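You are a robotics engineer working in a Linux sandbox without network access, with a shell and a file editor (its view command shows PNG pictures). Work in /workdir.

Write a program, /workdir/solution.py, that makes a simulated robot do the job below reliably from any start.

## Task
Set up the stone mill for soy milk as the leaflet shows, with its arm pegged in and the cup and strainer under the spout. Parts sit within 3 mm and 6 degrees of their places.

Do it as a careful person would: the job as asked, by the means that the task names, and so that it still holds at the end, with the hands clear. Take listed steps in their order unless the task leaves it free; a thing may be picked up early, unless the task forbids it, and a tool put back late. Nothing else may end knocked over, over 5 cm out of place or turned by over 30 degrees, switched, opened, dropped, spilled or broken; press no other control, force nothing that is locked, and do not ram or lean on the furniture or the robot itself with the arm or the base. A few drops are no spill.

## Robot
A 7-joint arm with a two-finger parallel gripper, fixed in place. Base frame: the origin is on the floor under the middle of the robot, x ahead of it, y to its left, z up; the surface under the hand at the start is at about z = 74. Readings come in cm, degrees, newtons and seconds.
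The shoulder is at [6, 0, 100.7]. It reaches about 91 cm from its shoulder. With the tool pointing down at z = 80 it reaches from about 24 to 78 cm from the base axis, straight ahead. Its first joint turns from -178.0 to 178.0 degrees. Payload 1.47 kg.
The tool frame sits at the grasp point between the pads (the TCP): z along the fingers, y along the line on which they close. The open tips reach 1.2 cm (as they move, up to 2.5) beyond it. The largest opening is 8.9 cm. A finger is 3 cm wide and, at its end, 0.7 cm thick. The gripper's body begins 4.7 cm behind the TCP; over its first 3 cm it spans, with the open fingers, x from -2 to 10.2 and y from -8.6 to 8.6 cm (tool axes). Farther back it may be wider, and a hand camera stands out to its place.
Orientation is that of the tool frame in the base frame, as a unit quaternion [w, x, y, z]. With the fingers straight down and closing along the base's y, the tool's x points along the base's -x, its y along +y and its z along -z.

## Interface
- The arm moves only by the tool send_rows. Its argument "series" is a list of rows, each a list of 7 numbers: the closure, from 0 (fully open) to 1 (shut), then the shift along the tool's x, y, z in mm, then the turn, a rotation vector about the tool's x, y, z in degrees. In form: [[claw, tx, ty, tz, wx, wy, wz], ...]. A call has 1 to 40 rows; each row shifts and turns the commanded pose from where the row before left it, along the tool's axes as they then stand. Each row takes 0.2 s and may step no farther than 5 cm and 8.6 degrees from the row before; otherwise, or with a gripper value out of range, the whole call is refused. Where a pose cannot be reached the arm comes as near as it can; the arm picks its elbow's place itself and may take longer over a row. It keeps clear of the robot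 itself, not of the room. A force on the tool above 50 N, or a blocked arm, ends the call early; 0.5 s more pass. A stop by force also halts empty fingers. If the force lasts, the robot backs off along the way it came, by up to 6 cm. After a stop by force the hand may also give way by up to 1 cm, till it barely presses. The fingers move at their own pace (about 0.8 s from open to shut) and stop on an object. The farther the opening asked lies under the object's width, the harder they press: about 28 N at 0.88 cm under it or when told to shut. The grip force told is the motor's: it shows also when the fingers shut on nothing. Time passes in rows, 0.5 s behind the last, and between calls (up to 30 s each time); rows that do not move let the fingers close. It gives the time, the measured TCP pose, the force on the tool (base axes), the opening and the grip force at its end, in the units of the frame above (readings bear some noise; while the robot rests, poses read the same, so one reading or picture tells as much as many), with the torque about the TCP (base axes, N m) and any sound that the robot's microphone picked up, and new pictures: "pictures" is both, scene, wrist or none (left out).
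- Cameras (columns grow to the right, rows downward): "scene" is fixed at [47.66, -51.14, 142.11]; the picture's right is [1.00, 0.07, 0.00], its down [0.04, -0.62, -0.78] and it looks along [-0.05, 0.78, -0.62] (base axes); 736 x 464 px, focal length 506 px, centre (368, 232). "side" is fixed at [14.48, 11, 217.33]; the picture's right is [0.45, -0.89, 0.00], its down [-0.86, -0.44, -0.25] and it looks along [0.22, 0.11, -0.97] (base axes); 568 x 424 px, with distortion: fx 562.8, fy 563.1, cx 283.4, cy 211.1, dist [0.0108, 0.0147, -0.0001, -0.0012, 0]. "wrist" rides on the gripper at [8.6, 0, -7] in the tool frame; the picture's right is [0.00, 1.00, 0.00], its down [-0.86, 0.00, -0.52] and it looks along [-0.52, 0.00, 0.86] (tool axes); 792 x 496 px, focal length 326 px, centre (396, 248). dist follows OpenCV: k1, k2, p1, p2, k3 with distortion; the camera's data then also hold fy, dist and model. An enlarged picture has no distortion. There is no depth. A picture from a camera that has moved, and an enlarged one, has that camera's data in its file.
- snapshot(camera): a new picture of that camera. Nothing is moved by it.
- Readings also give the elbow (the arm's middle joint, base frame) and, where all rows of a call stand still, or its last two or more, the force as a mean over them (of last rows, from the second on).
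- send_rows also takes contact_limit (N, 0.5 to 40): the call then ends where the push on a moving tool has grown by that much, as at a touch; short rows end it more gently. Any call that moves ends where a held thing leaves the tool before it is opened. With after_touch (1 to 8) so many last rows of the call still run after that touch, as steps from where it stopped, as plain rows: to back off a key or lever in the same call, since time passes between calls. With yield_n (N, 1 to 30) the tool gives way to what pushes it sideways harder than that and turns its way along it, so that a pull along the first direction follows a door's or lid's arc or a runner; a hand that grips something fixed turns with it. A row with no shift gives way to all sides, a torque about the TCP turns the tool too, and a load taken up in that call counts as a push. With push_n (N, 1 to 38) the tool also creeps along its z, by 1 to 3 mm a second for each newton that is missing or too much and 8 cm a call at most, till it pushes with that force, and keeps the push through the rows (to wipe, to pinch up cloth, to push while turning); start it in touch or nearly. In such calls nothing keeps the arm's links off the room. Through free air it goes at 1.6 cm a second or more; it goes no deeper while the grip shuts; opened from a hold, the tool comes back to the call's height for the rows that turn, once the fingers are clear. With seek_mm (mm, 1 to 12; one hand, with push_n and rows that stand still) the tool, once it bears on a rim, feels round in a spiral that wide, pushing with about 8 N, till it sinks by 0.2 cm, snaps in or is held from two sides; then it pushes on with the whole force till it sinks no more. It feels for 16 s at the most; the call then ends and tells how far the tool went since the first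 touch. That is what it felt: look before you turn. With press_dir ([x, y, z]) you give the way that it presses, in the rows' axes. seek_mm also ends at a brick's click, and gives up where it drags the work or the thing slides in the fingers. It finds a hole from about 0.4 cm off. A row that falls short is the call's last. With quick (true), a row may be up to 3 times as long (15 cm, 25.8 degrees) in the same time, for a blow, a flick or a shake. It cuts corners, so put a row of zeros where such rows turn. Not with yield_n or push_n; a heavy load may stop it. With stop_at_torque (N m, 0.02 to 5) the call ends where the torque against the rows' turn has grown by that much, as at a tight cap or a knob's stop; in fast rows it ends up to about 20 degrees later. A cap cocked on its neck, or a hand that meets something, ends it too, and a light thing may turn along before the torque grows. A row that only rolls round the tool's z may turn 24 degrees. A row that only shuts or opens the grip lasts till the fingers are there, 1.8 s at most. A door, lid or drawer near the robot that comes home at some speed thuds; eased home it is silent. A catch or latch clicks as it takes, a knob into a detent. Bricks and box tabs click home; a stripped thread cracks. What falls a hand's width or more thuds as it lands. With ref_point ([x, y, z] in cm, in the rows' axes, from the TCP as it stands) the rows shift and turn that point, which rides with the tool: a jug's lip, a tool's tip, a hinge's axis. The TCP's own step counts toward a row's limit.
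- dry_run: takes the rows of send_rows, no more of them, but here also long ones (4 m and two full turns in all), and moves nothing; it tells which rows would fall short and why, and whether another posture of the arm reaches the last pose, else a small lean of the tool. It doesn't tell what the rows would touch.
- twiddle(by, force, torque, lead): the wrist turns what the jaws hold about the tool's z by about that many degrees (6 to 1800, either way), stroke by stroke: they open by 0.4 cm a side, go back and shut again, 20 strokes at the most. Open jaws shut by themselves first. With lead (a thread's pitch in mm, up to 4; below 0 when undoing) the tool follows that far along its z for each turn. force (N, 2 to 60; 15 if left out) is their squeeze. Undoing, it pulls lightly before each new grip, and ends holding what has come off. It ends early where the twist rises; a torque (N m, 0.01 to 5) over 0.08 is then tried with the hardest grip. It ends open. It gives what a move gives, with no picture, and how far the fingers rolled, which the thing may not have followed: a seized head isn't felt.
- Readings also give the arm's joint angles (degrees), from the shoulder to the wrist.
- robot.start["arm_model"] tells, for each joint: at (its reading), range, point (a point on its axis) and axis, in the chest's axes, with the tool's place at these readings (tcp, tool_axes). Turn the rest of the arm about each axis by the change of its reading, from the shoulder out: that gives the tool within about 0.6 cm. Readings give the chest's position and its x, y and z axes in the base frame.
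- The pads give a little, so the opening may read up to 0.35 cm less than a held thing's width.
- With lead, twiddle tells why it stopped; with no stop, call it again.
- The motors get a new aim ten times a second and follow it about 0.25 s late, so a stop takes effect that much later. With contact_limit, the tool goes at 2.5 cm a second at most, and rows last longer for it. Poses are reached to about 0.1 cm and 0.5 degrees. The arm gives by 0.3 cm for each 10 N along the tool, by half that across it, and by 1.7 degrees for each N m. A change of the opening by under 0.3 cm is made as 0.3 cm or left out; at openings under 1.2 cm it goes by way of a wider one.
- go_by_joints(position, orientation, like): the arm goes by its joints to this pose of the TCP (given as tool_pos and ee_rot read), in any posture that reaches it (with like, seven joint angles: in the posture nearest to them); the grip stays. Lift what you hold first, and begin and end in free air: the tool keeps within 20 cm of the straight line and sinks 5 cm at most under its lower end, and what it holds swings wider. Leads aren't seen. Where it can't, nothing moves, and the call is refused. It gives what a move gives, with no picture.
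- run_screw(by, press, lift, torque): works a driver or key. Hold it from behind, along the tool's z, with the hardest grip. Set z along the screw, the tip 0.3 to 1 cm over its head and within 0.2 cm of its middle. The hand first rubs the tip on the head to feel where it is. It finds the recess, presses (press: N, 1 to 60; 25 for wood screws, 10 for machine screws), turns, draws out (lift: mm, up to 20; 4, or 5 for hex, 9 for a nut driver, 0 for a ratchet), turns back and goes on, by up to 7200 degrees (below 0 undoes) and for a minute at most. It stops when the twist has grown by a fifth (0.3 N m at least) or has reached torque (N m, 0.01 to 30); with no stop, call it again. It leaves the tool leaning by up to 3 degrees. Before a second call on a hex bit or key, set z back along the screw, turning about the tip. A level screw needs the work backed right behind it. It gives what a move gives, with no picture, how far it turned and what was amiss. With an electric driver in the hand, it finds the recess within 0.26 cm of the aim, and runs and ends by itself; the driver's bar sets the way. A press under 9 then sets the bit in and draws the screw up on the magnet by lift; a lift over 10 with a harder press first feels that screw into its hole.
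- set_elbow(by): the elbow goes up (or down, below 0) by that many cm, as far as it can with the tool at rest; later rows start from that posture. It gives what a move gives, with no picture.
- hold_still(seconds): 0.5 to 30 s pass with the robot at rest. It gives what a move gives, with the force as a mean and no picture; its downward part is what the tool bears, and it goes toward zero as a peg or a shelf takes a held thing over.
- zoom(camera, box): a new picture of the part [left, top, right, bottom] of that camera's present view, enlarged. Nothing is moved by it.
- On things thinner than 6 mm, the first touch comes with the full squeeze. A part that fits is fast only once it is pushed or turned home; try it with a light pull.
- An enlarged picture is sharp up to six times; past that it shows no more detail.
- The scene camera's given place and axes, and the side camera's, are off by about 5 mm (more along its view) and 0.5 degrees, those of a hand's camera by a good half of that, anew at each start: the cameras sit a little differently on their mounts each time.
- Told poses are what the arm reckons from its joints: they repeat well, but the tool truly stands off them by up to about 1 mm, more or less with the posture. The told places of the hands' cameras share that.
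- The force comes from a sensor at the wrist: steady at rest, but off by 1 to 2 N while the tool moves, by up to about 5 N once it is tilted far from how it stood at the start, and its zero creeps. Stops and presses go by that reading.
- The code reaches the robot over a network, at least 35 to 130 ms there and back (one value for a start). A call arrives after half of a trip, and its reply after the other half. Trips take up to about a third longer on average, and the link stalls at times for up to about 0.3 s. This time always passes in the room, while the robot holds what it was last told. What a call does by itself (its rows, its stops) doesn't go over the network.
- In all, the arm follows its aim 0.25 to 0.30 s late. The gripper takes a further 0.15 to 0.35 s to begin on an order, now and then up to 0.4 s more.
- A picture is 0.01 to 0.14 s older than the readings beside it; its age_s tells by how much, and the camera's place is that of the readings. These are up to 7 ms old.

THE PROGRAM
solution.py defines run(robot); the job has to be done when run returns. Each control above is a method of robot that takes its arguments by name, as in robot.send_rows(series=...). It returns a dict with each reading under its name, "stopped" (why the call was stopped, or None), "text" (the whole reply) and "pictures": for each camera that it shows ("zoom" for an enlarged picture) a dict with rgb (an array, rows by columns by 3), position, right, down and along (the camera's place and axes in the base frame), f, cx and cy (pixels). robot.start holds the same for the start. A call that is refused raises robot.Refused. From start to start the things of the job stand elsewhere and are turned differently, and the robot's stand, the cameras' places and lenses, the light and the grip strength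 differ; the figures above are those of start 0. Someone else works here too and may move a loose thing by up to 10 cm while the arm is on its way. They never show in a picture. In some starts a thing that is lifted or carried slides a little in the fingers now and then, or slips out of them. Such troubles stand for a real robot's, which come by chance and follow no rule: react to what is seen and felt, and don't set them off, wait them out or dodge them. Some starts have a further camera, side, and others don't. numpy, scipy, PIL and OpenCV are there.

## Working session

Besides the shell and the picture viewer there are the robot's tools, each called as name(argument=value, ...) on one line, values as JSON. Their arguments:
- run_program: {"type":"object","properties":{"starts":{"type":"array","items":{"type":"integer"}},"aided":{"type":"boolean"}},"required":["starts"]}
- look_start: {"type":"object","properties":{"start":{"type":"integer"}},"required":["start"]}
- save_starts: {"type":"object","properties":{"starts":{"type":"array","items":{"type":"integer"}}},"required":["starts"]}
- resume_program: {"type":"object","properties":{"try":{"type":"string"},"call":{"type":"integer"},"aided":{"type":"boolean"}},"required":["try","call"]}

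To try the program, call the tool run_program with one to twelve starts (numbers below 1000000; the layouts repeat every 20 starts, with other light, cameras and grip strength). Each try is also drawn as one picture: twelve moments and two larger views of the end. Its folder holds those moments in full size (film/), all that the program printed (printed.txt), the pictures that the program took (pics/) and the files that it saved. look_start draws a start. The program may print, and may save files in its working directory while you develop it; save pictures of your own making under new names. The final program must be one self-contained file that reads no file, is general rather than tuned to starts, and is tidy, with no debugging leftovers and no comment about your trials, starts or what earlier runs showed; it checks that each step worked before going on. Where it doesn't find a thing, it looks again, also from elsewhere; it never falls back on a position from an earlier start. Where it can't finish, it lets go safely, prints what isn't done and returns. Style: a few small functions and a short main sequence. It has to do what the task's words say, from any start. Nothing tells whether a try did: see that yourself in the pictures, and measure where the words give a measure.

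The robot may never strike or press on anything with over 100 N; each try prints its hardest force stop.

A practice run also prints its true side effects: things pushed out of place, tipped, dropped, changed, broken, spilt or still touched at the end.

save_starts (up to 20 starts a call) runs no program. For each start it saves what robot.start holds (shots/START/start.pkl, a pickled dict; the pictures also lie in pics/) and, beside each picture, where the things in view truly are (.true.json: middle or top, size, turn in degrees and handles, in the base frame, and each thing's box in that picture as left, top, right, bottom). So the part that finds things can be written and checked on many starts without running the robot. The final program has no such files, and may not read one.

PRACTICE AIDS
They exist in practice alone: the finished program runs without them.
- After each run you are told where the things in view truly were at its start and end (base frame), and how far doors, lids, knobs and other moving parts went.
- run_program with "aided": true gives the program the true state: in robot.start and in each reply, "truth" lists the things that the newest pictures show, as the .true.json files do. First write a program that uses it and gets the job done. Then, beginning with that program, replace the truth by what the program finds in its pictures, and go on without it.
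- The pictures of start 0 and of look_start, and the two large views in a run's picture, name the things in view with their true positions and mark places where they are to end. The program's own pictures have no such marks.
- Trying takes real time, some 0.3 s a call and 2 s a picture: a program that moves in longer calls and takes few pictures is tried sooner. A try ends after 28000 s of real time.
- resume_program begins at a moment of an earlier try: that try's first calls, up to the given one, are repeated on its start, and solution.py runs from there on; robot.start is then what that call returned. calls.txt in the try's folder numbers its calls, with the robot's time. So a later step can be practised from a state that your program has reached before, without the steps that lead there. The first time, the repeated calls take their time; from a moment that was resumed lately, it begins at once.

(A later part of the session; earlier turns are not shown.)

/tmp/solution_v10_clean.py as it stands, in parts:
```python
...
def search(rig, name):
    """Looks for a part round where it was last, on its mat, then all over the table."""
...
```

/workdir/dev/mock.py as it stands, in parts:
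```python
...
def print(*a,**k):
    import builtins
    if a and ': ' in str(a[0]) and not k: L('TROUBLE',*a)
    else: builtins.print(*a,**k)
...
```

```bash
cd /workdir; ls runs | tail -20; grep VARIANT runs/032_*/log.txt; cat /tmp/sg2.py; cat dev/exp2.py; grep -n "def slide_in" -A45 src/i_work.py
```

```text
031_start2007
031_start2009
031_start2011
031_start2014
031_start2015
031_start2017
031_start2018
031_start2019
032_start2100
032_start2101
032_start2104
032_start2106
032_start2107
032_start2108
032_start2109
032_start2111
032_start2113
032_start2116
032_start2118
032_start2119
runs/032_start2100/log.txt:  949 c272  VARIANT B
runs/032_start2101/log.txt:  682 c155  VARIANT B
runs/032_start2104/log.txt:  657 c153  VARIANT A
runs/032_start2106/log.txt:  658 c159  VARIANT A
runs/032_start2107/log.txt:  702 c188  VARIANT A
runs/032_start2108/log.txt:  667 c158  VARIANT B
runs/032_start2109/log.txt:  674 c158  VARIANT B
runs/032_start2111/log.txt:  670 c157  VARIANT B
runs/032_start2111/log.txt:  709 c174  VARIANT B
runs/032_start2111/log.txt:  756 c191  VARIANT B
runs/032_start2113/log.txt:  674 c156  VARIANT B
runs/032_start2116/log.txt:  654 c160  VARIANT A
runs/032_start2118/log.txt:  686 c166  VARIANT B
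runs/032_start2119/log.txt:  662 c158  VARIANT A
import re,glob,sys,numpy as np
from collections import defaultdict
D=defaultdict(list); M=defaultdict(list)
for d in sorted(glob.glob('/workdir/runs/'+(sys.argv[1] if len(sys.argv)>1 else '02[1567]')+'_start*')):
    try: L=open(d+'/log.txt').read().split('\n')
    except FileNotFoundError: continue
    B=[re.search(r'truth\[(.*?)\] \S+ (\S+)',l) for l in L if 'seen basin True' in l and 'truth' in l]
    if not B or B[0][1]!=B[-1][1]: continue
    r=np.radians(float(B[0][2])); R=np.array([[np.cos(r),-np.sin(r)],[np.sin(r),np.cos(r)]]); o=np.array(B[0][1].split(),float)[:2]-R@(4.35,0)
    stage=None; last={}
    for l in L:
        m=re.search(r'===== (\w+)',l)
        if m: stage=m[1]
        m=re.search(r'seen stone True.*?\[(.*?)\].*truth\[(.*?)\]',l)
        if m:
            e=10*R.T@(np.array(m[2].split(),float)[:2]-o); v=10*R.T@(np.array(m[1].split(),float)[:2]-o)
            if np.hypot(*e)<5: last[stage]=e,v
    for k,(e,v) in last.items(): D[k].append(e); M[k].append(v)
for k,E in D.items(): print('stone after',k,len(E),'true mean',np.mean(E,0).round(2),'sd',np.std(E,0).round(2),'| seen mean',np.mean(M[k],0).round(2))
_variant=[None]
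def slide_in(rig, seat, tool_at):
    def tip():
        x, _, z = apply(inverse(seat) @ rig.tool(), rig.held.pose[:3, 3])
        return SEATS["arm"].depth - x, z
    D=SEATS['arm'].depth; v=int(abs(rig.things['basin'].centre[0])*1000)%2; L('VARIANT','AB'[v])
    rig.glide(tool_at(nosing(-0.3, 0.3, 10)), 0.1, contact_limit=5)
    rig.glide(tool_at(nosing(0.3, 0.3, 10)), 0.04, contact_limit=2.5)
    rig.glide(tool_at(nosing(tip()[0], -0.2, 10)), 0.04, contact_limit=2.5)
    floor = tip()[1] - 0.04
    for inside, lift, pitch in [(0.5, floor, 5), (0.9, floor, 0), (2.3, floor / 2, 0)]+[[(D+.03,0,0)],[(D+.15,0,0),(D+.02,0,0)]][v]:
        rig.glide(tool_at(nosing(inside, lift, pitch)), 0.07, contact_limit=5); L('tip',_f(tip()))
        if tip()[0] < inside - 0.35:
            break
    if tip()[0] > 2:
        return True
    rig.glide(pose((tip()[0] + 1) * seat[:3, 0]) @ rig.tool(), 0.2)
    return False
def missing(rig): return [n for n in list(SEATS)[:4] if n not in rig.mounted]
130:def slide_in(rig, seat, tool_at):
131-    """Noses the arm into its socket, lowers it onto the floor, levels it and slides it home; says whether it got in."""
132-    def tip():
133-        """How far inside the socket, and how high, the tip is."""
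134-        x, _, z = apply(inverse(seat) @ rig.tool(), rig.held.pose[:3, 3])
135-        return SEATS["arm"].depth - x, z
136-
137-    rig.glide(tool_at(nosing(-0.3, 0.3, 10)), 0.1, contact_limit=5)
138-    rig.glide(tool_at(nosing(0.3, 0.3, 10)), 0.04, contact_limit=2.5)
139-    rig.glide(tool_at(nosing(tip()[0], -0.2, 10)), 0.04, contact_limit=2.5)
140-    floor = tip()[1] - 0.04
141-    for inside, lift, pitch in (0.5, floor, 5), (0.9, floor, 0), (2.3, floor / 2, 0), (SEATS["arm"].depth + 0.15, 0, 0):
142-        rig.glide(tool_at(nosing(inside, lift, pitch)), 0.07, contact_limit=5)
143-        if tip()[0] < inside - 0.35:
144-            break
145-    if tip()[0] > 2:
146-        return True
147-    rig.glide(pose((tip()[0] + 1) * seat[:3, 0]) @ rig.tool(), 0.2)
148-    return False
149-
150-
151-def square_up(rig):
152-    """With the mill's arm or its handle in the fingers, turns the stone till the arm points as the leaflet shows."""
153-    degrees = -swivel_of(rig)
154-    rig.glide(swivel(rig, degrees) @ rig.tool(), 0.1, contact_limit=10)
155-    note_swivel(rig, degrees)
156-
157-
158-def line_up(rig, name, site, tool_at, near):
159-    """Measures the held part and its seat, and brings the part to the near pose before the seat."""
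160-    measure_held(rig)
161-    if not refit_bearer(rig, name, [rig.picture(site.poses[0][:3, 3], 9 if SEATS[name].on == "basin" else 6)]):
162-        raise Trouble("its seat has moved")
163-    if not has_room(rig, site.relief, tool_at(np.eye(4))[None], site.fall + 0.3):
164-        raise Trouble("as it now sits in the fingers, the hand has no room")
165-    rig.glide(tool_at(near), 0.3, contact_limit=5)
166-    if not rig.is_at(tool_at(near), 0.8):
167-        raise Trouble("the way to its seat is blocked")
168-    measure_held(rig)
169-
170-
171-def insert(rig, name, site, goal):
172-    """Brings the held part to its seat, turned as at the goal, lines it up by sight and feels it in."""
173-    def tool_at(offset):
174-        return seat_of(rig, name) @ offset @ spin @ rig.held.back
175-
```

```bash
cd /workdir; cat > /tmp/sg3.py <<'E'
import re,glob,sys,numpy as np
for d in sorted(glob.glob('/workdir/runs/032_start*')):
    L=open(d+'/log.txt').read().split('\n')
    V=[l.split()[-1] for l in L if 'VARIANT' in l]
    B=[re.search(r'truth\[(.*?)\] \S+ (\S+)',l) for l in L if 'seen basin True' in l and 'truth' in l]
    r=np.radians(float(B[-1][2])); R=np.array([[np.cos(r),-np.sin(r)],[np.sin(r),np.cos(r)]]); o=np.array(B[-1][1].split(),float)[:2]-R@(4.35,0)
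    stage=None; last={}
    for l in L:
        m=re.search(r'===== (\w+)',l)
        if m: stage=m[1]
        m=re.search(r'seen (stone|arm|peg) True.*?\[(.*?)\].*truth\[(.*?)\]',l)
        if m:
            e=10*R.T@(np.array(m[3].split(),float)[:2]-o)
            last[stage,m[1]]=e.round(1)
    print(d[-4:],V,{k:v.tolist() for k,v in last.items() if k[1]=='stone' or k[0]=='peg'})
E
python3 /tmp/sg3.py; grep -h -E "tip |seated (arm|peg)|VARIANT|adjust|TROUBLE|Trouble" runs/032_start2104/log.txt runs/032_start2106/log.txt runs/032_start2108/log.txt runs/032_start2111/log.txt | cut -c1-200
```

```text
2100 ['B'] {('stone', 'stone'): [0.3, 0.3], ('arm', 'stone'): [0.1, 1.3], ('peg', 'peg'): [0.9, -37.6], ('peg', 'stone'): [0.1, 1.3], ('peg', 'arm'): [0.1, -65.4]}
2101 ['B'] {('stone', 'stone'): [-0.3, -0.1], ('arm', 'stone'): [0.1, 0.8], ('peg', 'peg'): [1.2, -36.8], ('peg', 'stone'): [0.6, -0.6], ('peg', 'arm'): [0.5, -66.8]}
2104 ['A'] {('stone', 'stone'): [-0.6, 1.6], ('arm', 'stone'): [-0.6, 1.6], ('peg', 'peg'): [-0.2, -37.0], ('peg', 'stone'): [-0.6, 1.6], ('peg', 'arm'): [0.2, -65.5]}
2106 ['A'] {('stone', 'stone'): [-0.1, 0.1], ('arm', 'stone'): [-0.4, 1.5], ('peg', 'peg'): [1.0, -35.9], ('peg', 'stone'): [-0.4, 1.5], ('peg', 'arm'): [1.0, -64.2]}
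2107 ['A'] {('stone', 'stone'): [1.1, 0.4], ('arm', 'stone'): [0.2, 1.0], ('peg', 'peg'): [0.5, -37.0], ('peg', 'stone'): [0.2, 1.0], ('peg', 'arm'): [0.4, -65.0]}
2108 ['B'] {('stone', 'stone'): [0.3, -0.2], ('arm', 'stone'): [-0.6, 0.8], ('peg', 'peg'): [0.2, -36.4], ('peg', 'stone'): [-0.6, 0.8], ('peg', 'arm'): [-0.5, -66.4]}
2109 ['B'] {('stone', 'stone'): [0.6, -0.6], ('arm', 'stone'): [1.5, 1.2], ('peg', 'peg'): [1.6, -35.9], ('peg', 'stone'): [1.5, 1.2], ('peg', 'arm'): [2.3, -65.4]}
2111 ['B', 'B', 'B'] {('stone', 'stone'): [-0.8, 0.3], ('arm', 'stone'): [-0.3, 1.6], ('peg', 'peg'): [-0.4, -35.9], ('peg', 'stone'): [-0.3, 1.6], ('peg', 'arm'): [-1.2, -65.0]}
2113 ['B'] {('stone', 'stone'): [-0.4, 0.6], ('arm', 'stone'): [0.1, 1.5], ('peg', 'peg'): [-0.7, -35.7], ('peg', 'stone'): [0.1, 1.5], ('peg', 'arm'): [1.0, -65.1]}
2116 ['A'] {('stone', 'stone'): [0.5, 0.3], ('arm', 'stone'): [0.5, 0.3], ('peg', 'peg'): [-0.5, -38.5], ('peg', 'arm'): [-1.1, -66.5], ('peg', 'stone'): [0.5, 0.3]}
2118 ['B'] {('stone', 'stone'): [-0.3, -0.1], ('arm', 'stone'): [-0.3, 2.1], ('peg', 'peg'): [-0.6, -35.9], ('peg', 'stone'): [-0.3, 2.1], ('peg', 'arm'): [-0.8, -65.0]}
2119 ['A'] {('stone', 'stone'): [-0.2, -0.7], ('arm', 'stone'): [-0.2, -0.7], ('peg', 'peg'): [-0.1, -39.0], ('peg', 'stone'): [-0.2, -0.7], ('peg', 'arm'): [-0.6, -67.9]}
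  657 c153  VARIANT A
  677 c159  tip [0.49 0.11]
  682 c160  tip [0.96 0.03]
  688 c161  tip [2.31 0.02]
  692 c162  tip [2.82 0.00]
  709 c173 seated arm True [0.09 1.27] swivel -0.17 [-0.00 -0.05 -0.08]
  792 c218 seated peg True [0.09 0.04]  [0.09 -0.01 0.01]
  809 c228  seated arm True [0.04 1.71] swivel -0.36 [-0.01 -0.01 -0.03]
  809 c228  seated peg True [0.07 0.23]  [0.06 -0.02 0.04]
  658 c159  VARIANT A
  680 c164  tip [0.45 -0.23]
  687 c165  tip [0.82 -0.24]
  699 c166  tip [2.43 0.02]
  704 c167  tip [2.89 0.07]
  720 c177 seated arm True [0.10 1.05] swivel 0.32 [-0.01 -0.01 -0.10]
  799 c218 seated peg True [0.02 0.42]  [-0.02 0.00 0.01]
  820 c230  seated arm True [0.09 1.04] swivel 0.31 [-0.04 -0.01 -0.08]
  820 c230  seated peg True [0.08 0.52]  [-0.08 0.00 0.02]
  667 c158  VARIANT B
  683 c163  tip [0.47 -0.31]
  689 c164  tip [0.87 -0.22]
  698 c165  tip [2.45 -0.02]
  701 c166  tip [2.94 -0.03]
  703 c167  tip [2.93 -0.03]
  722 c177 seated arm True [0.11 0.80] swivel -0.61 [0.05 -0.02 -0.10]
  826 c227 seated peg True [0.08 0.46]  [-0.07 0.03 -0.00]
  847 c238  seated arm True [0.12 0.27] swivel -1.03 [0.10 -0.03 -0.04]
  847 c238  seated peg True [0.07 0.55]  [0.00 0.05 0.05]
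  670 c157  VARIANT B
  688 c163  tip [0.17 -0.37]
  696 c165  tip [0.23 -0.48]
  709 c174  VARIANT B
  733 c180  tip [0.21 -0.31]
  742 c182  tip [0.29 -0.49]
  756 c191  VARIANT B
  775 c195  tip [0.45 -0.31]
  781 c196  tip [0.90 -0.25]
  787 c197  tip [2.40 -0.21]
  792 c198  tip [2.82 0.07]
  795 c199  tip [3.04 0.04]
  815 c210 seated arm True [0.13 0.98] swivel 0.00 [0.06 -0.05 -0.11]
  903 c255 seated peg True [0.04 0.42]  [0.04 -0.00 0.01]
  923 c269  seated arm True [0.11 0.79] swivel 0.02 [0.06 -0.05 -0.07]
  923 c269  seated peg True [0.06 0.39]  [0.06 0.00 0.02]
```

```bash
cd /workdir; cat src/i_work.py; cat dev/check.py
```

```text
# ---------------------------------------------------------------- handling parts

def nosing(inside, lift=0.0, pitch=0.0):
    """The mill's arm in the frame of its seat, with its tip so far inside the socket, raised, and nose up."""
    return shift(SEATS["arm"].depth - inside, 0, lift) @ turn(Y, pitch)


def site_at(rig, name, T, seated=False, ignoring=()):
    """The site of a part at a pose, or at its seat."""
    if name in ROUND and abs(T[2, 2]) < 0.999:
        T = T @ turn(Z, heading_of(T[2, :3]))
    approach = [T @ nosing(*stop, 10) @ inverse(T) for stop in ((0, -0.2), (-2, 1.5)) if seated and name == "arm"]
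    others, fall = rig.others(name, *ignoring), SEATS[name].fall * seated
    return Site(T @ SYMMETRIES[name], SHAPES[name], rig.table, others, fall, approach)


def plan(rig, name, *sites):
    return plan_grasp(name, sites, rig.arm, rig.posture(), rig.noise)


def has_room(rig, relief, tools, slack=0.3):
    """Whether the shut hand, if raised by the slack, and the arm's links have room at these poses near by."""
    postures = rig.arm.solve(tools, np.tile(rig.posture(), (len(tools), 1)), 6)[0]
    hand = relief.hand_rise(tools, rig.grasp.width, np.inf, (0.05, 0.2)) - slack
    return max(hand.max(), relief.rise(rig.arm.links(postures), 5).max()) < 0


def last_look(rig, name, lying):
    """The pose of the part under the hand, measured again unless something hides it."""
    body, others = Body(SHAPES[name], lying), rig.others(name)
    view = rig.picture(body.centre, body.shape.radius + 1.5)
    if not in_sight(body, view, others):
        return lying
    seen = fit(body, [view], others, (0.3, 0.2, 0.1, 0.05), (0.05, 0.05, 0.05, 0.005, 0.005, 0.005))
    if not borne_out(seen, [view], others) or np.linalg.norm(seen.centre - body.centre) > 0.35:
        raise Trouble("it has moved")
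    return seen.pose


def draw_out(rig):
    """Takes a held part that lies under the mill's bowl or arm out sideways, by the shortest way that the hand has."""
    mill = Relief(rig.table, [rig.things[name] for name in ("basin", *rig.mounted)])
    points = apply(rig.tool() @ rig.held.pose, rig.held.shape.creases[:, :3])
    if points[:, 2].min() > TABLE + 3 or mill.top(points, 0.2).max() < TABLE + BOWL:
        return
    relief, raised = relief_of(rig), shift(z=np.clip(TABLE + BOWL - 0.4 - points[:, 2].max(), 0.2, 1.8)) @ rig.tool()
    for length, way in product(range(1, 10), SPINS[:, :3, 0]):
        tools = np.array([pose(share * length * way) @ raised for share in (0.25, 0.5, 0.75, 1)])
        if mill.top(points + length * way, 0.9).max() < TABLE + BOWL and has_room(rig, relief, tools):
            rig.taken_from = pose(length * way) @ rig.taken_from
            for tool in raised, tools[-1]:
                rig.glide(tool, 0.3, contact_limit=5)
            return


def take_hold(rig, name, grasp, lying):
    """Shuts the fingers on the part that lies at this pose."""
    rig.grip(grasp.width + 2 * grasp.gap)
    travel(rig, shift(z=4) @ lying @ grasp.tool)
    lying = last_look(rig, name, lying)
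    tool = lying @ grasp.tool
    for height, pace in (1.5, 0.5), (0.5, 0.2), (0, 0.1):
        if not rig.glide(shift(z=height) @ tool, pace, contact_limit=4) and rig.tool()[2, 3] > tool[2, 3] + 0.2:
            raise Trouble("the fingers met something")
    rig.grip(0)
    if not -0.55 < rig.reading["grip_width"] - grasp.width < 0.4:
        rig.grip(grasp.width + 2 * grasp.gap)
        raise Trouble("the grip is not as wide as it should be")
    rig.held, rig.held_name, rig.grasp, rig.taken_from = Body(SHAPES[name], inverse(grasp.tool)), name, grasp, lying
    rig.mounted.discard(name)
    del rig.things[name]
    draw_out(rig)


def let_go(rig):
    rig.unload()
    rig.grip(rig.grasp.width + 2 * rig.grasp.gap)
    rig.glide(shift(z=3) @ rig.tool(), 0.6)


def slid_pose(body, view, others):
    """The best-supported of the poses to which a part may have slid or swung between the pads, after its support."""
    held = inverse(view.tool) @ body.pose
    slid = [fit(Body(body.shape, view.tool @ shift(x, 0, z) @ turn(Y, degrees) @ held), [view], others, (0.35, 0.2))
            for x, z, degrees in product((-1.4, -0.7, 0, 0.7, 1.4), (-0.7, 0, 0.7, 1.4), range(-30, 31, 15))]
    return best_fit(sorted(slid, key=lambda rival: -edge_support(rival, [view], others, 0.1))[:6], [view], others)


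def measure_held(rig):
    """Measures how the part sits in the fingers."""
    view = rig.picture(apply(rig.tool(), rig.held.centre), rig.held.shape.radius + 1.5)
    first, others = view.hand.pop(), rig.others()
    if not in_sight(first, view, others):
        return
    body = fit(first, [view], others, (0.3, 0.2, 0.15, 0.1, 0.07, 0.05, 0.03), NEAR)
    if edge_support(body, [view], others, power=0) < 0.7:
        strength, rival = slid_pose(first, view, others)
        if strength > support(body, [view], others) + 0.04 + 0.08 * np.linalg.norm(rival.centre - body.centre):
            body = fit(rival, [view], others, (0.05, 0.03), NEAR)
    if not borne_out(body, [view], others):
        raise Trouble("it has slipped")
    rig.held = Body(body.shape, inverse(view.tool) @ body.pose)


def lower_in(rig, goal, depth, slack):
    """Lowers the tool to the goal, feeling round for the hole if the part meets its rim; says whether it got in."""
    for short in 0.5, 0.2:
        rig.glide(shift(z=depth + short) @ goal, 0.1, contact_limit=5)
    rig.glide(shift(z=-slack) @ goal, 0.1, contact_limit=4)
    if rig.tool()[2, 3] > goal[2, 3] + 0.25:
        rig.send([np.zeros(6)] * 3, push_n=8, seek_mm=3, press_dir=rig.down())
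    return rig.tool()[2, 3] < goal[2, 3] + 0.3


def probe_in(rig, goal, depth, slack):
    """Feels for the hole with light touches, at the goal and round it; says whether the part got in."""
    for aim in [goal] + [pose(offset) @ goal for offset in circle(0.15, 0, 1)[::3, :3]]:
        for short in 0.35, 0.25:
            rig.glide(shift(z=depth + short) @ aim, 0.1)
        rig.glide(shift(z=depth / 3) @ aim, 0.04, contact_limit=2.5)
        if rig.tool()[2, 3] < aim[2, 3] + 0.6 * depth:
            rig.glide(shift(z=-slack) @ aim, 0.06, contact_limit=4)
        if rig.tool()[2, 3] < aim[2, 3] + 0.3:
            return True
    return False


def slide_in(rig, seat, tool_at):
    """Noses the arm into its socket, lowers it onto the floor, levels it and slides it home; says whether it got in."""
    def tip():
        """How far inside the socket, and how high, the tip is."""
        x, _, z = apply(inverse(seat) @ rig.tool(), rig.held.pose[:3, 3])
        return SEATS["arm"].depth - x, z

    rig.glide(tool_at(nosing(-0.3, 0.3, 10)), 0.1, contact_limit=5)
    rig.glide(tool_at(nosing(0.3, 0.3, 10)), 0.04, contact_limit=2.5)
    rig.glide(tool_at(nosing(tip()[0], -0.2, 10)), 0.04, contact_limit=2.5)
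    floor = tip()[1] - 0.04
    for inside, lift, pitch in (0.5, floor, 5), (0.9, floor, 0), (2.3, floor / 2, 0), (SEATS["arm"].depth + 0.15, 0, 0):
        rig.glide(tool_at(nosing(inside, lift, pitch)), 0.07, contact_limit=5)
        if tip()[0] < inside - 0.35:
            break
    if tip()[0] > 2:
        return True
    rig.glide(pose((tip()[0] + 1) * seat[:3, 0]) @ rig.tool(), 0.2)
    return False


def square_up(rig):
    """With the mill's arm or its handle in the fingers, turns the stone till the arm points as the leaflet shows."""
    degrees = -swivel_of(rig)
    rig.glide(swivel(rig, degrees) @ rig.tool(), 0.1, contact_limit=10)
    note_swivel(rig, degrees)


def line_up(rig, name, site, tool_at, near):
    """Measures the held part and its seat, and brings the part to the near pose before the seat."""
    measure_held(rig)
    if not refit_bearer(rig, name, [rig.picture(site.poses[0][:3, 3], 9 if SEATS[name].on == "basin" else 6)]):
        raise Trouble("its seat has moved")
    if not has_room(rig, site.relief, tool_at(np.eye(4))[None], site.fall + 0.3):
        raise Trouble("as it now sits in the fingers, the hand has no room")
    rig.glide(tool_at(near), 0.3, contact_limit=5)
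    if not rig.is_at(tool_at(near), 0.8):
        raise Trouble("the way to its seat is blocked")
    measure_held(rig)


def insert(rig, name, site, goal):
    """Brings the held part to its seat, turned as at the goal, lines it up by sight and feels it in."""
    def tool_at(offset):
        return seat_of(rig, name) @ offset @ spin @ rig.held.back

    spin, depth = inverse(seat_of(rig, name)) @ goal, SEATS[name].depth
    far, near = (nosing(-gap, 0.3 + gap / 2, 10) if name == "arm" else shift(z=depth + gap) for gap in (1.5, 0.8))
    travel(rig, tool_at(far))
    for _ in range(3):
        line_up(rig, name, site, tool_at, near)
        if name == "arm":
            got_in = slide_in(rig, seat_of(rig, name), tool_at)
        else:
            # A firm push on the handle would tip the stone, and one on the spout would turn it in the fingers.
            feel_in = probe_in if name in ("handle", "spout") else lower_in
            fall = min(site.rise(tool_at(np.eye(4))[None], rig.grasp)[0], site.fall)
            got_in = feel_in(rig, tool_at(shift(z=fall)), depth - fall, 0 if fall else 0.25)
        if got_in:
            if name in ("arm", "handle"):
                square_up(rig)
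            return let_go(rig)
        rig.glide(tool_at(far), 0.3)
    raise Trouble("it does not go in")


def parking_spots(rig, name):
    """A few free, flat spots for the part, at an easy reach."""
    relief = Relief(rig.table, rig.others(name))
    spots = apply(rig.table, np.mgrid[-42:49:3, -31:20:3, :1].reshape(3, -1).T)
    spots[:, 2] = relief.top(spots, 0.45)
    disc = np.vstack([circle(radius, 0, 1)[:, :3] for radius in np.arange(SHAPES[name].radius + 1, 0.5, -1)])
    flat = (abs(relief.top(spots[:, None] + disc, 0.45) - spots[:, 2:]).max(1) < 0.1) & (spots[:, 2] < TABLE + 1.5)
    crowding = sum(np.minimum(relief.top(spots, margin) - spots[:, 2], 6) for margin in (4, 7.5, 11))
    reach = np.linalg.norm((spots - rig.arm.shoulder)[:, :2], axis=1)
    costs = crowding + abs(reach - 48) / 4 + 3 * rig.noise(len(spots))
    costs[~flat | (np.linalg.norm(spots - rig.things[name].centre, axis=1) < 7)] = np.inf
    for _ in range(3):
        spot = spots[costs.argmin()]
        costs[np.linalg.norm(spots - spot, axis=1) < 10] = np.inf
        yield spot


def parking_poses(rig, name):
    """Poses, after their costs, in which the part rests as it is best taken from, or else as it does now."""
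    shape = SHAPES[name]
    lying = [turn(Z, side) @ turn(Y, 90) @ turn(Z, 180) for side in (0, 70, -70, 115, -115)]
    handy = lying[:3] if name in PINS else [np.eye(4), turn(Z, 90)] + lying[1:] * (name != "arm")
    unturned = [(10, pose(rotation=rig.things[name].pose[:3, :3]))] * (name not in PINS)
    for spot in parking_spots(rig, name):
        inward = turn(Z, heading_of(rig.arm.shoulder - spot))
        for cost, turned in [(0, inward @ T) for T in handy] + unturned:
            turned = turned @ pose(-shape.centre)
            yield cost, pose(spot + (0.1 - apply(turned, shape.creases[:, :3])[:, 2].min()) * Z) @ turned


def set_down(rig, T):
    """Lowers the held part to this pose, as far as the hand has room to, or till it touches, and lets go."""
    tool = T @ rig.held.back
    travel(rig, shift(z=2) @ tool)
    with suppress(Trouble):
        measure_held(rig)
    if rig.held:
        if has_room(rig, relief_of(rig), (T @ rig.held.back)[None]):
            tool = T @ rig.held.back
        rig.glide(shift(z=1.6) @ tool, 0.3, contact_limit=5)
        rig.glide(shift(z=-0.4) @ tool, 0.1, contact_limit=3)
        let_go(rig)


def park(rig, name, lying, seat=None):
    """Moves a part to a free spot, from which it can go on to its seat if that is given; says whether it could."""
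    options = []
    for extra, T in parking_poses(rig, name):
        site = site_at(rig, name, T)
        cost, grasp, poses = plan(rig, name, lying, site)
        if grasp:
            options.append((extra + cost + (plan(rig, name, site, seat)[0] if seat else 0), grasp, poses))
            if options[-1][0] < 9:
                break
    if options:
        _, grasp, (start, goal) = min(options, key=lambda option: option[0])
        take_hold(rig, name, grasp, start)
        set_down(rig, goal)
    return bool(options)


def drag(rig, name):
    """Presses the shut fingers on the part and draws it to where it has more room; says whether there was a way."""
    body, relief = rig.things[name], Relief(rig.table, rig.others(name))
    skin = body.skin()[:, :3]
    top = skin[(skin[:, 2] - 0.2 * np.linalg.norm((skin - body.centre)[:, :2], axis=1)).argmax()]
    leans = 0, 25, 45, 65
    tools = np.vstack([pose(top) @ SPINS @ shift(-0.3) @ turn(Y, 180 + lean) @ shift(1.5, 0, -tip_reach(0))
                       for lean in leans])
    ways = np.tile(SPINS[:, :3, 0], (len(leans), 1))
    costs = stance_costs(rig.arm, rig.posture(), relief, tools)[1] + 2 * rig.noise(len(tools))
    costs += 0.5 * np.maximum(np.linalg.norm((top + 4 * ways - rig.arm.shoulder)[:, :2], axis=1) - 62, 0)
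    for length in 0.5, 2, 4:
        costs += 3 * np.clip(relief.top(skin + length * ways[:, None], 0.45) - skin[:, 2].min(), 0, 2).mean(1)
        drawn = np.array([pose((length - 0.5) * way) for way in ways]) @ tools
        costs[relief.hand_rise(drawn, 0, 0.1) > 0.1] = np.inf
    if np.isfinite(costs.min()):
        tool, way = tools[costs.argmin()], ways[costs.argmin()]
        rig.grip(0)
        travel(rig, shift(z=1.5) @ tool)
        rig.glide(shift(z=0.3) @ tool, 0.2, contact_limit=4)
        stroke = [pose(max(length, 0) * way) @ tool for length in np.arange(-1.6, 4.1, 0.2)]
        rig.follow(stroke, push_n=4, press_dir=rig.down())
        rig.glide(shift(z=2) @ rig.tool(), 0.2)
    return np.isfinite(costs.min())


def make_room(rig, name):
    """Drags a part that the fingers can't get at into the open, or parks the loose part that is in their way."""
    body = rig.things[name]
    loose = [other for other in list(SEATS)[list(SEATS).index(name) + 1:] if other in rig.things]
    alone, crowded = (plan(rig, name, site_at(rig, name, body.pose, ignoring=gone))[1] for gone in (loose, ()))
    if (crowded or not alone) and drag(rig, name):
        return
    gaps = {other: rig.things[other].distance(body.skin()[:, :3], 30).min() for other in loose}
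    for other in sorted((other for other in loose if gaps[other] < 12), key=gaps.get)[:2]:
        if inspect(rig, other) and park(rig, other, site_at(rig, other, rig.things[other].pose)):
            return
    raise Trouble("the fingers can't get at it")


def adjust(rig, name):
    """Takes the arm or its handle where it sits, and moves it to where it belongs."""
    _, grasp, poses = plan(rig, name, site_at(rig, name, rig.things[name].pose))
    if not grasp:
        raise Trouble("the fingers can't get at it")
    take_hold(rig, name, grasp, poses[0])
    if name == "arm" and "peg" not in rig.mounted:
        seat = seat_of(rig, name)
        jutting = seat[:3, 0] @ (poses[0] - seat)[:3, 3]
        rig.glide(pose(-(jutting + 0.1) * seat[:3, 0]) @ rig.tool(), 0.07, contact_limit=8)
    square_up(rig)
    let_go(rig)


def advance(rig, name):
    """Takes the part to its seat, or else to where it is more easily taken from."""
    if np.less(misfit(rig, name), {"arm": (2.6, 15), "handle": (0.28, 5)}.get(name, 0)).all():
        return adjust(rig, name)
    if name == "arm" and "peg" in rig.things and misfit(rig, "peg")[0] < 1:
        return park(rig, "peg", site_at(rig, "peg", rig.things["peg"].pose))
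    lying, seat = site_at(rig, name, rig.things[name].pose), site_at(rig, name, seat_of(rig, name), True)
    cost, grasp, poses = plan(rig, name, lying, seat)
    if cost > 6 + 2 * rig.luck and plan(rig, name, lying)[1] and park(rig, name, lying, seat):
        return
    if not grasp:
        return make_room(rig, name)
    take_hold(rig, name, grasp, poses[0])
    insert(rig, name, seat, poses[1])


def recover(rig, name):
    """After a trouble: puts back what is held, finds that part again, and looks at all that may have been moved."""
    if rig.held:
        set_down(rig, rig.taken_from)
    dropped, rig.dropped = rig.dropped, None
    if dropped:
        search(rig, dropped)
    survey_mill(rig)
    for mat, names in HOMES.items():
        if name in names and rig.luck > 0.3:
            survey_parts(rig, set(names) - rig.mounted, rig.things[mat].centre)


def mount(rig, name):
    """Looks for the part, and lists it as mounted if it is in its seat; else moves it on."""
    if name not in rig.things or not inspect(rig, name):
        search(rig, name)
    if is_seated(rig, name):
        rig.mounted.add(name)
    else:
        advance(rig, name)


def missing(rig):
    return [name for name in SEATS if name not in rig.mounted]


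def assemble(rig):
    """Works on the first part that is missing, till none is."""
    goes, troubled = Counter(), False
    while missing(rig):
        name = missing(rig)[0]
        rig.luck = 0.12 * goes[name]
        goes[name] += 1
        if goes[name] > 18:
            raise Trouble(f"the {name} could not be put in place")
        try:
            (recover if troubled or rig.dropped else mount)(rig, name)
            troubled = False
        except (Trouble, rig.robot.Refused):
            troubled = True


def survey(rig):
    """Finds the room and the parts, with other views if it fails."""
    for attempt in range(3):
        rig.luck = attempt
        with suppress(Trouble, rig.robot.Refused):
            survey_room(rig)
            for mat in "mat", "rack":
                survey_parts(rig, HOMES[mat], rig.things[mat].centre)
            return
    raise Trouble("the mill is not found")


def stand_clear(rig):
    """Puts back what is still held, or else lowers it where it is, and raises the hand."""
    with suppress(Trouble, rig.robot.Refused):
        if rig.held:
            set_down(rig, rig.taken_from)
    with suppress(Trouble, rig.robot.Refused):
        if rig.held:
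            rig.glide(shift(z=TABLE - rig.tool()[2, 3]) @ rig.tool(), 0.2, contact_limit=3)
            let_go(rig)
    with suppress(Trouble, rig.robot.Refused):
        lift_clear(rig, relief_of(rig))


def run(robot):
    rig = Rig(robot)
    try:
        survey(rig)
        for _ in range(3):
            assemble(rig)
            survey_mill(rig)
            if not missing(rig):
                break
    except Exception as trouble:
        print(f"Stopped: {trouble!r}.")
    stand_clear(rig)
    print(f"Not seen in place: {', '.join(missing(rig))}." if missing(rig) else "The mill is set up.")
# measures true end states: rows of "start bx by byaw | x y z per part (stone, arm, spout with yaw)"
import sys,numpy as np
P=[('pivot',0,0,85.65),('stone',0,0,88.35),('arm',0,-6.65,87.7),('peg',0,-3.75,89.55),('handle',0,-10.05,90.6),('hopper',0,0,91.7),('cup',13.8,0,78.2),('strainer',13.8,0,80.3),('spout',9.39,0,84.3)]
for l in open(sys.argv[1]):
    g=[np.array(s.split(),float) for s in l.split('|')]; s,bx,by,a=g[0]; r=np.radians(a)
    R=np.array([[np.cos(r),-np.sin(r)],[np.sin(r),np.cos(r)]]); o=np.array([bx,by])-R@(4.35,0)
    d={n:10*np.linalg.norm(v[:3]-np.r_[o+R@(x,y),z]) for (n,x,y,z),v in zip(P,g[1:])}
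    w=max(abs((v[3]-a+90*(n!='spout')+180)%360-180) for (n,*_),v in zip(P,g[1:]) if len(v)>3)
    print(int(s),' '.join(f'{n} {e:.1f}' for n,e in d.items()),f'| worst {max(d.values()):.1f} mm, {w:.0f} deg')
```

```bash
cd /workdir; ls src; grep -n "def seat_of" -B3 -A95 src/*.py | cut -d- -f3- | head -220; grep -n "^SEATS" -B8 -A16 src/*.py | cut -d- -f3-; ls /tmp/*.txt dev/*.txt
```

```text
a_geometry.py
b_models.py
c_vision.py
d_search.py
e_arm.py
f_plan.py
g_rig.py
h_look.py
i_work.py
    return SEATS[name].on in rig.mounted | {"basin"}


src/h_look.py:142:def seat_of(rig, name):
    """The pose in which the part sits on its bearer: the arm, with either face up, or a thing that stands level."""
    bearer = rig.things[SEATS[name].on]
    if name == "handle":
        return bearer.pose @ turn(X, 180 * (bearer.pose[2, 2] < 0)) @ SEATS[name].pose
    return bearer.turned(align(bearer.pose[:3, 2], Z)).pose @ SEATS[name].pose


def misfit(rig, name):
    """How far (cm, degrees) a part is from its seat, whichever of its like sides is up."""
    body, seat = rig.things[name], seat_of(rig, name)
    tilt, turned = (angle(body.pose[:3, axis], seat[:3, axis]) for axis in (2, 0))
    if name in ("pivot", "arm"):
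        tilt = min(tilt, 180 - tilt)
    return np.linalg.norm(body.centre - apply(seat, body.shape.centre)), max(tilt, turned * (name not in ROUND))


def swivel_of(rig):
    """By how many degrees the mill's arm, held or not, points past the way that the leaflet shows."""
    arm = rig.things["arm"].pose if "arm" in rig.things else rig.tool() @ rig.held.pose
    return heading_of(apply(inverse(seat_of(rig, "stone")) @ arm, (8.2, 0, 0)))


def is_seated(rig, name):
    jutting = (inverse(seat_of(rig, name)) @ rig.things[name].pose)[0, 3]
    if name == "arm" and "peg" not in rig.mounted and jutting > 0.15:
        return False
    if name == "handle" and abs(swivel_of(rig)) > 1.1:
        return False
    limits = {"pivot": (0.45, 20), "peg": (0.28, 12), "stone": (0.28, 10), "strainer": (0.36, 5)}
    return np.less(misfit(rig, name), limits.get(name, (0.28, 5))).all()


def swivel(rig, degrees):
    """The move that turns things about the stone's axis."""
    return rig.things["stone"].pose @ turn(Z, degrees) @ rig.things["stone"].back


def carry_along(rig, names, move):
    for name in names:
        rig.things[name] = Body(SHAPES[name], move @ rig.things[name].pose)


def note_swivel(rig, degrees):
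    carry_along(rig, rig.mounted & {"stone", "arm", "peg", "handle"}, swivel(rig, degrees))


def follow_tip(rig, name):
    """The arm or the peg, with its tip in the stone, tells how far that has been turned."""
    crossing, farthest = {"arm": ((1.9, 0, 0), 6.2), "peg": ((0, 0, 0.485), 4.1)}[name]
    x, y, z = apply(rig.things["stone"].back @ rig.things[name].pose, crossing)
    if 3.3 < np.hypot(x, y) < farthest and abs(z - 2.085) < 0.4:
        note_swivel(rig, heading_of((x, y)))


def follow_mark(rig, mark, views, others, least):
    """Looks whether the stone has been turned a little, by a body that turns with it, if that shows well enough."""
    turned = {degrees: Body(mark.shape, swivel(rig, degrees) @ mark.pose) for degrees in np.arange(-12, 12.1, 0.4)}
    strength, degrees = max((edge_support(body, views, others, 0.07), degrees) for degrees, body in turned.items())
    if strength > least:
        note_swivel(rig, degrees)


def refit_bearer(rig, name, views):
    """Measures anew the thing that bears the named part; says whether it is where it was, as far as it shows."""
    on = SEATS[name].on
    if not any(in_sight(rig.things[on], view, rig.others(on)) for view in views):
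        return True
    if on == "arm":
        follow_mark(rig, rig.things[on], views, rig.others(on), 0.3)
    doubt = 0.1, 0.1, 0.05, 0.002, 0.002, 0.02 if on == "arm" else 0.002
    body = fit(rig.things[on], views, rig.others(on), (0.3, 0.2, 0.1, 0.07, 0.05, 0.03), doubt)
    if not borne_out(body, views, rig.others(on)):
        return False
    rig.things[on] = body
    if on == "stone" and "peg" not in rig.mounted:
        follow_mark(rig, Body(PEG_HOLE, body.pose), views, rig.others(), 0.7)
    return True


def measured(rig, name, views, at_seat):
    """The part as the views show it; where poses fit them about alike, the one in its seat or as it was thought."""
    aim, others = rig.things[name], rig.others(name)
    strength, body = polish(name, best_fit([aim], views, others), views, others)
    if at_seat and name != "stone":
        snug = fit(Body(aim.shape, seat_of(rig, name)), views, others, (0.2, 0.1, 0.07, 0.05), NEAR)
        if support(snug, views, others) > strength - 0.03:
            strength, body = support(snug, views, others), snug
    if edge_support(body, views, others, power=0) < 0.6:
        rival = find(name, views, others, ground_round(rig, aim.centre, 6))
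        if rival[0] > max(strength + 0.1, SURE):
            return rival[1]
    return body


def inspect(rig, name):
                       Lathe([(0, 0), (1.95, 0), (2.34, 1.75), (2.1, 1.72), (1.85, 0.18), (0, 0.18)], "mesh")],
                      step=0.2),
}

PEG_HOLE = Shape([Lathe([(0, 3.59), (0.36, 3.59), (0.36, 3.6), (0, 3.6)], frame=shift(3.75))], step=0.08)

# In the leaflet's order: what each part sits on, its pose there, how deep it goes in, how far it may be let fall.
Seat = namedtuple("Seat", "on pose depth fall")
src/b_models.py:136:SEATS = {
    "pivot": Seat("basin", shift(z=10.25), 1.55, 0.7),
    "stone": Seat("basin", shift(z=11.8) @ turn(Z, -90), 1.3, 0),
    "arm": Seat("stone", shift(1.85, 0, 2.085), 2.85, 0),
    "peg": Seat("stone", shift(3.75, 0, 1.6), 2, 0.5),
    "handle": Seat("arm", shift(8.2, 0, -0.645), 1.3, 0),
    "hopper": Seat("stone", shift(z=3.55), 1.55, 0),
    "cup": Seat("basin", shift(13.8, 0, 1.6), 0.7, 0),
    "strainer": Seat("cup", shift(z=2.98), 2.2, 0),
    "spout": Seat("basin", shift(9.05, 0, 9.1), 1.33, 0.3),
}
HOMES = {"rack": ("pivot", "stone", "arm", "peg", "handle"), "mat": ("hopper", "cup", "strainer", "spout")}
COVERS = {"pivot": "stone", "stone": "arm", "cup": "strainer"}
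PINS = "pivot", "peg", "handle"
ROUND = *PINS, "hopper", "cup", "strainer"
SPINS = np.array([turn(Z, degrees) for degrees in range(0, 360, 15)])
SYMMETRIES = dict.fromkeys(SEATS, SPINS) | {
/tmp/h1.txt
/tmp/m17.txt
/tmp/mixA.txt
/tmp/mixB.txt
/tmp/mockA.txt
/tmp/mon.txt
/tmp/r027.txt
/tmp/r031.txt
/tmp/r1.txt
/tmp/r2.txt
/tmp/v101.txt
/tmp/v115.txt
dev/solution_v10_clean.txt
```

```bash
cd /workdir; grep -n "class Rig" -A175 src/*.py | cut -d- -f3-
```

```text
src/g_rig.py:14:class Rig:
    """The robot, with the poses of its tool given in the frame that its wrist camera tells."""

    def __init__(self, robot):
        self.robot, self.reading, self.arm = robot, robot.start, Arm(robot.start)
        self.claw, self.bias, self.mounting, self.white = 0.0, np.eye(4), np.eye(4), (0, 0)
        self.table, self.things, self.mounted, self.luck = np.eye(4), {}, set(), 0.0
        self.held = self.held_name = self.grasp = self.taken_from = self.dropped = None
        self.random = np.random.default_rng(0)

    def told(self):
        w, x, y, z = self.reading["ee_rot"]
        return pose(self.reading["tool_pos"], Rotation.from_quat([x, y, z, w]).as_matrix())

    def tool(self):
        return self.told() @ self.bias

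    def down(self):
        """Straight down, in the tool's axes."""
        return (-self.tool()[2, :3]).tolist()

    def posture(self):
        return np.radians(self.reading["joint angles"])

    def others(self, *names):
        return [body for name, body in self.things.items() if name not in names]

    def noise(self, count):
        """Added to costs, so that a step that has failed is tried another way."""
        return self.luck * self.random.random(count)

    def note(self, reading):
        """Takes in a reply; says whether its call ran to the end, and raises if the fingers have lost their load."""
        self.reading = self.robot.hold_still(seconds=0.5) if self.held and reading["stopped"] else reading
        if self.held and self.reading["grip_width"] < 0.3:
            self.dropped = self.held_name
            self.unload()
            raise Trouble("it has slipped out")
        return not reading["stopped"]

    def unload(self):
        """Takes the held part to be where the fingers leave it or, if it was dropped, to lie right below that."""
        T = self.tool() @ self.held.pose
        if self.dropped == self.held_name:
            T = shift(z=Relief(self.table, self.others()).rise(apply(T, self.held.shape.creases[:, :3]), 0.45)) @ T
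        self.things[self.held_name], self.held = Body(self.held.shape, T), None

    def is_at(self, target, slack):
        """Whether the tool, and all within 10 cm of it, is within about so many cm of the target."""
        return np.linalg.norm(as_step(inverse(self.tool()) @ target) * (1, 1, 1, 10, 10, 10)) < slack

    def send(self, steps, **options):
        """Runs steps (cm, radians, in the tool's axes); says whether they all ran."""
        rows = [[self.claw, *map(float, 10 * step[:3]), *map(float, np.degrees(step[3:]))] for step in steps]
        return all(self.note(self.robot.send_rows(series=rows[k:k + 40], **options)) for k in range(0, len(rows), 40))

    def follow(self, poses, **options):
        return self.send([as_step(inverse(a) @ b) for a, b in zip(poses, poses[1:])], **options)

    def glide(self, target, pace=1.5, **options):
        """Goes straight to the target, at most pace cm to a row."""
        whole = as_step(inverse(self.tool()) @ target)
        count = int(row_count(whole, pace)) + 1
        return self.follow([small_move(whole * k / count) for k in range(count + 1)], **options)

    def grip(self, width):
        self.claw = float(np.clip(1 - width / OPENING, 0, 1))
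        self.send([np.zeros(6)])

    def creep(self, posture):
        """Takes the tool by slow rows along the way that the joints would, so that a load is never flung."""
        tools = self.arm.chain(np.linspace(self.posture(), posture, 11))[2]
        rows = 10 * max(row_count(as_step(inverse(a) @ b), 1) for a, b in zip(tools, tools[1:]))
        return self.follow(self.arm.chain(np.linspace(self.posture(), posture, int(rows) + 2))[2])

    def swing(self, posture):
        """Goes to a posture: by the joints, unless there is a load or that is refused."""
        with suppress(self.robot.Refused):
            if not self.held:
                tool = self.arm.chain(posture[None])[2][0]
                x, y, z, w = Rotation.from_matrix(tool[:3, :3]).as_quat().tolist()
                return self.note(self.robot.go_by_joints(position=tool[:3, 3].tolist(), orientation=[w, x, y, z],
                                                         like=np.degrees(posture).tolist()))
        return self.creep(posture)

    def picture(self, centre, radius):
        """A wrist picture of what lies within the radius of the centre."""
        self.note(self.robot.hold_still(seconds=0.5))
        lens, size = self.robot.start["pictures"]["wrist"], np.array([792, 496])
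        p = apply(inverse(self.tool() @ MOUNT @ self.mounting), centre)
        depth = max(p[2], 1)
        half = size / 2 * np.clip(lens["f"] * radius * np.linalg.norm(p) / depth ** 2 / 248, 0.2, 1)
        middle = np.clip((lens["cx"], lens["cy"]) + lens["f"] * p[:2] / depth, half, size - half)
        box = np.clip([middle - half, middle + half], 0, size).ravel().tolist()
        picture = self.robot.zoom(camera="wrist", box=box)["pictures"]["zoom"]
        view = View(picture, self.mounting, self.reading["grip_width"], self.white)
        view.hand += [Body(self.held.shape, view.tool @ self.held.pose)] if self.held else []
        self.bias = inverse(self.told()) @ view.tool
        return view


def clearance_rise(rig, relief, tools, margins=(1.5, 2.5)):
    """How far each tool pose must rise for the hand and its load to travel."""
    rise = relief.hand_rise(tools, rig.reading["grip_width"], np.inf, margins)
    if rig.held:
        rise = np.maximum(rise, relief.rise(apply(tools @ rig.held.pose, rig.held.shape.creases[::3, :3]), margins[0]))
    return rise


def relief_of(rig):
    """The room as far as it is known; till then, whatever stands on the table is taken to be tall."""
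    return Relief(rig.table, rig.others(), TABLE if "leaflet" in rig.things else TALLEST)


def route_to(rig, relief, goal):
    """The lowest series of postures by which the arm gets to the goal posture clear of everything."""
    ends = np.array([rig.posture(), goal])
    tools = rig.arm.chain(ends)[2]
    outward = (tools[:, :3, 3] - rig.arm.shoulder) * (1, 1, 0)
    drifts, levels = (0, (outward - 45 * unit(outward)) / 60), (0, 3, 6, 10, 15, 20, 27, 35)
    for margin, drift, level in product((7.5, 6), drifts, levels):
        raised, lifts = tools.copy(), np.maximum(tools[:, 2, 3].min() + level - tools[:, 2, 3], 0)
        raised[:, :3, 3] += lifts[:, None] * (Z - drift)
        corners = [ends[0], *rig.arm.solve(raised, ends, 6)[0][lifts > 0], goal]
        legs = [(a, b, abs(b - a).max()) for a, b in zip(corners, corners[1:])]
        path = np.vstack([np.linspace(a, b, int(span / 0.015) + 2) for a, b, span in legs])
        hand = clearance_rise(rig, relief, rig.arm.chain(path)[2], (1.05, 1.8))
        if max(hand.max(), relief.rise(rig.arm.links(path), margin).max()) < 0:
            return [posture for a, b, span in legs for posture in np.linspace(a, b, int(span / 0.9) + 2)[1:]]
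    raise Trouble("no free way")


def lift_clear(rig, relief):
    rise = max(clearance_rise(rig, relief, rig.tool()[None])[0], relief.rise(rig.arm.links(rig.posture()[None]), 6)[0])
    if rise > 0:
        rig.glide(shift(z=min(rise + 0.5, 2)) @ rig.tool(), 0.5)
    if rise > 1.5:
        rig.glide(shift(z=min(rise - 1.5, 25)) @ rig.tool(), contact_limit=15)


def travel(rig, target):
    """Takes the tool up out of wherever it is, across, and down to the target."""
    relief = relief_of(rig)
    posture, cost = rig.arm.reach(target[None], rig.posture())
    if not np.isfinite(cost[0]):
        raise Trouble("out of reach")
    lift_clear(rig, relief)
    above = shift(z=np.clip(clearance_rise(rig, relief, target[None])[0] + 0.5, 0, 25)) @ target
    for posture in route_to(rig, relief, rig.arm.solve(above[None], posture, 6)[0][0]):
        if not rig.swing(posture):
            raise Trouble("the arm was stopped on its way")
    if above[2, 3] > target[2, 3] + 0.1:
        rig.glide(target, contact_limit=8)
    if not rig.is_at(target, 1.2):
        raise Trouble("the tool did not get there")
```

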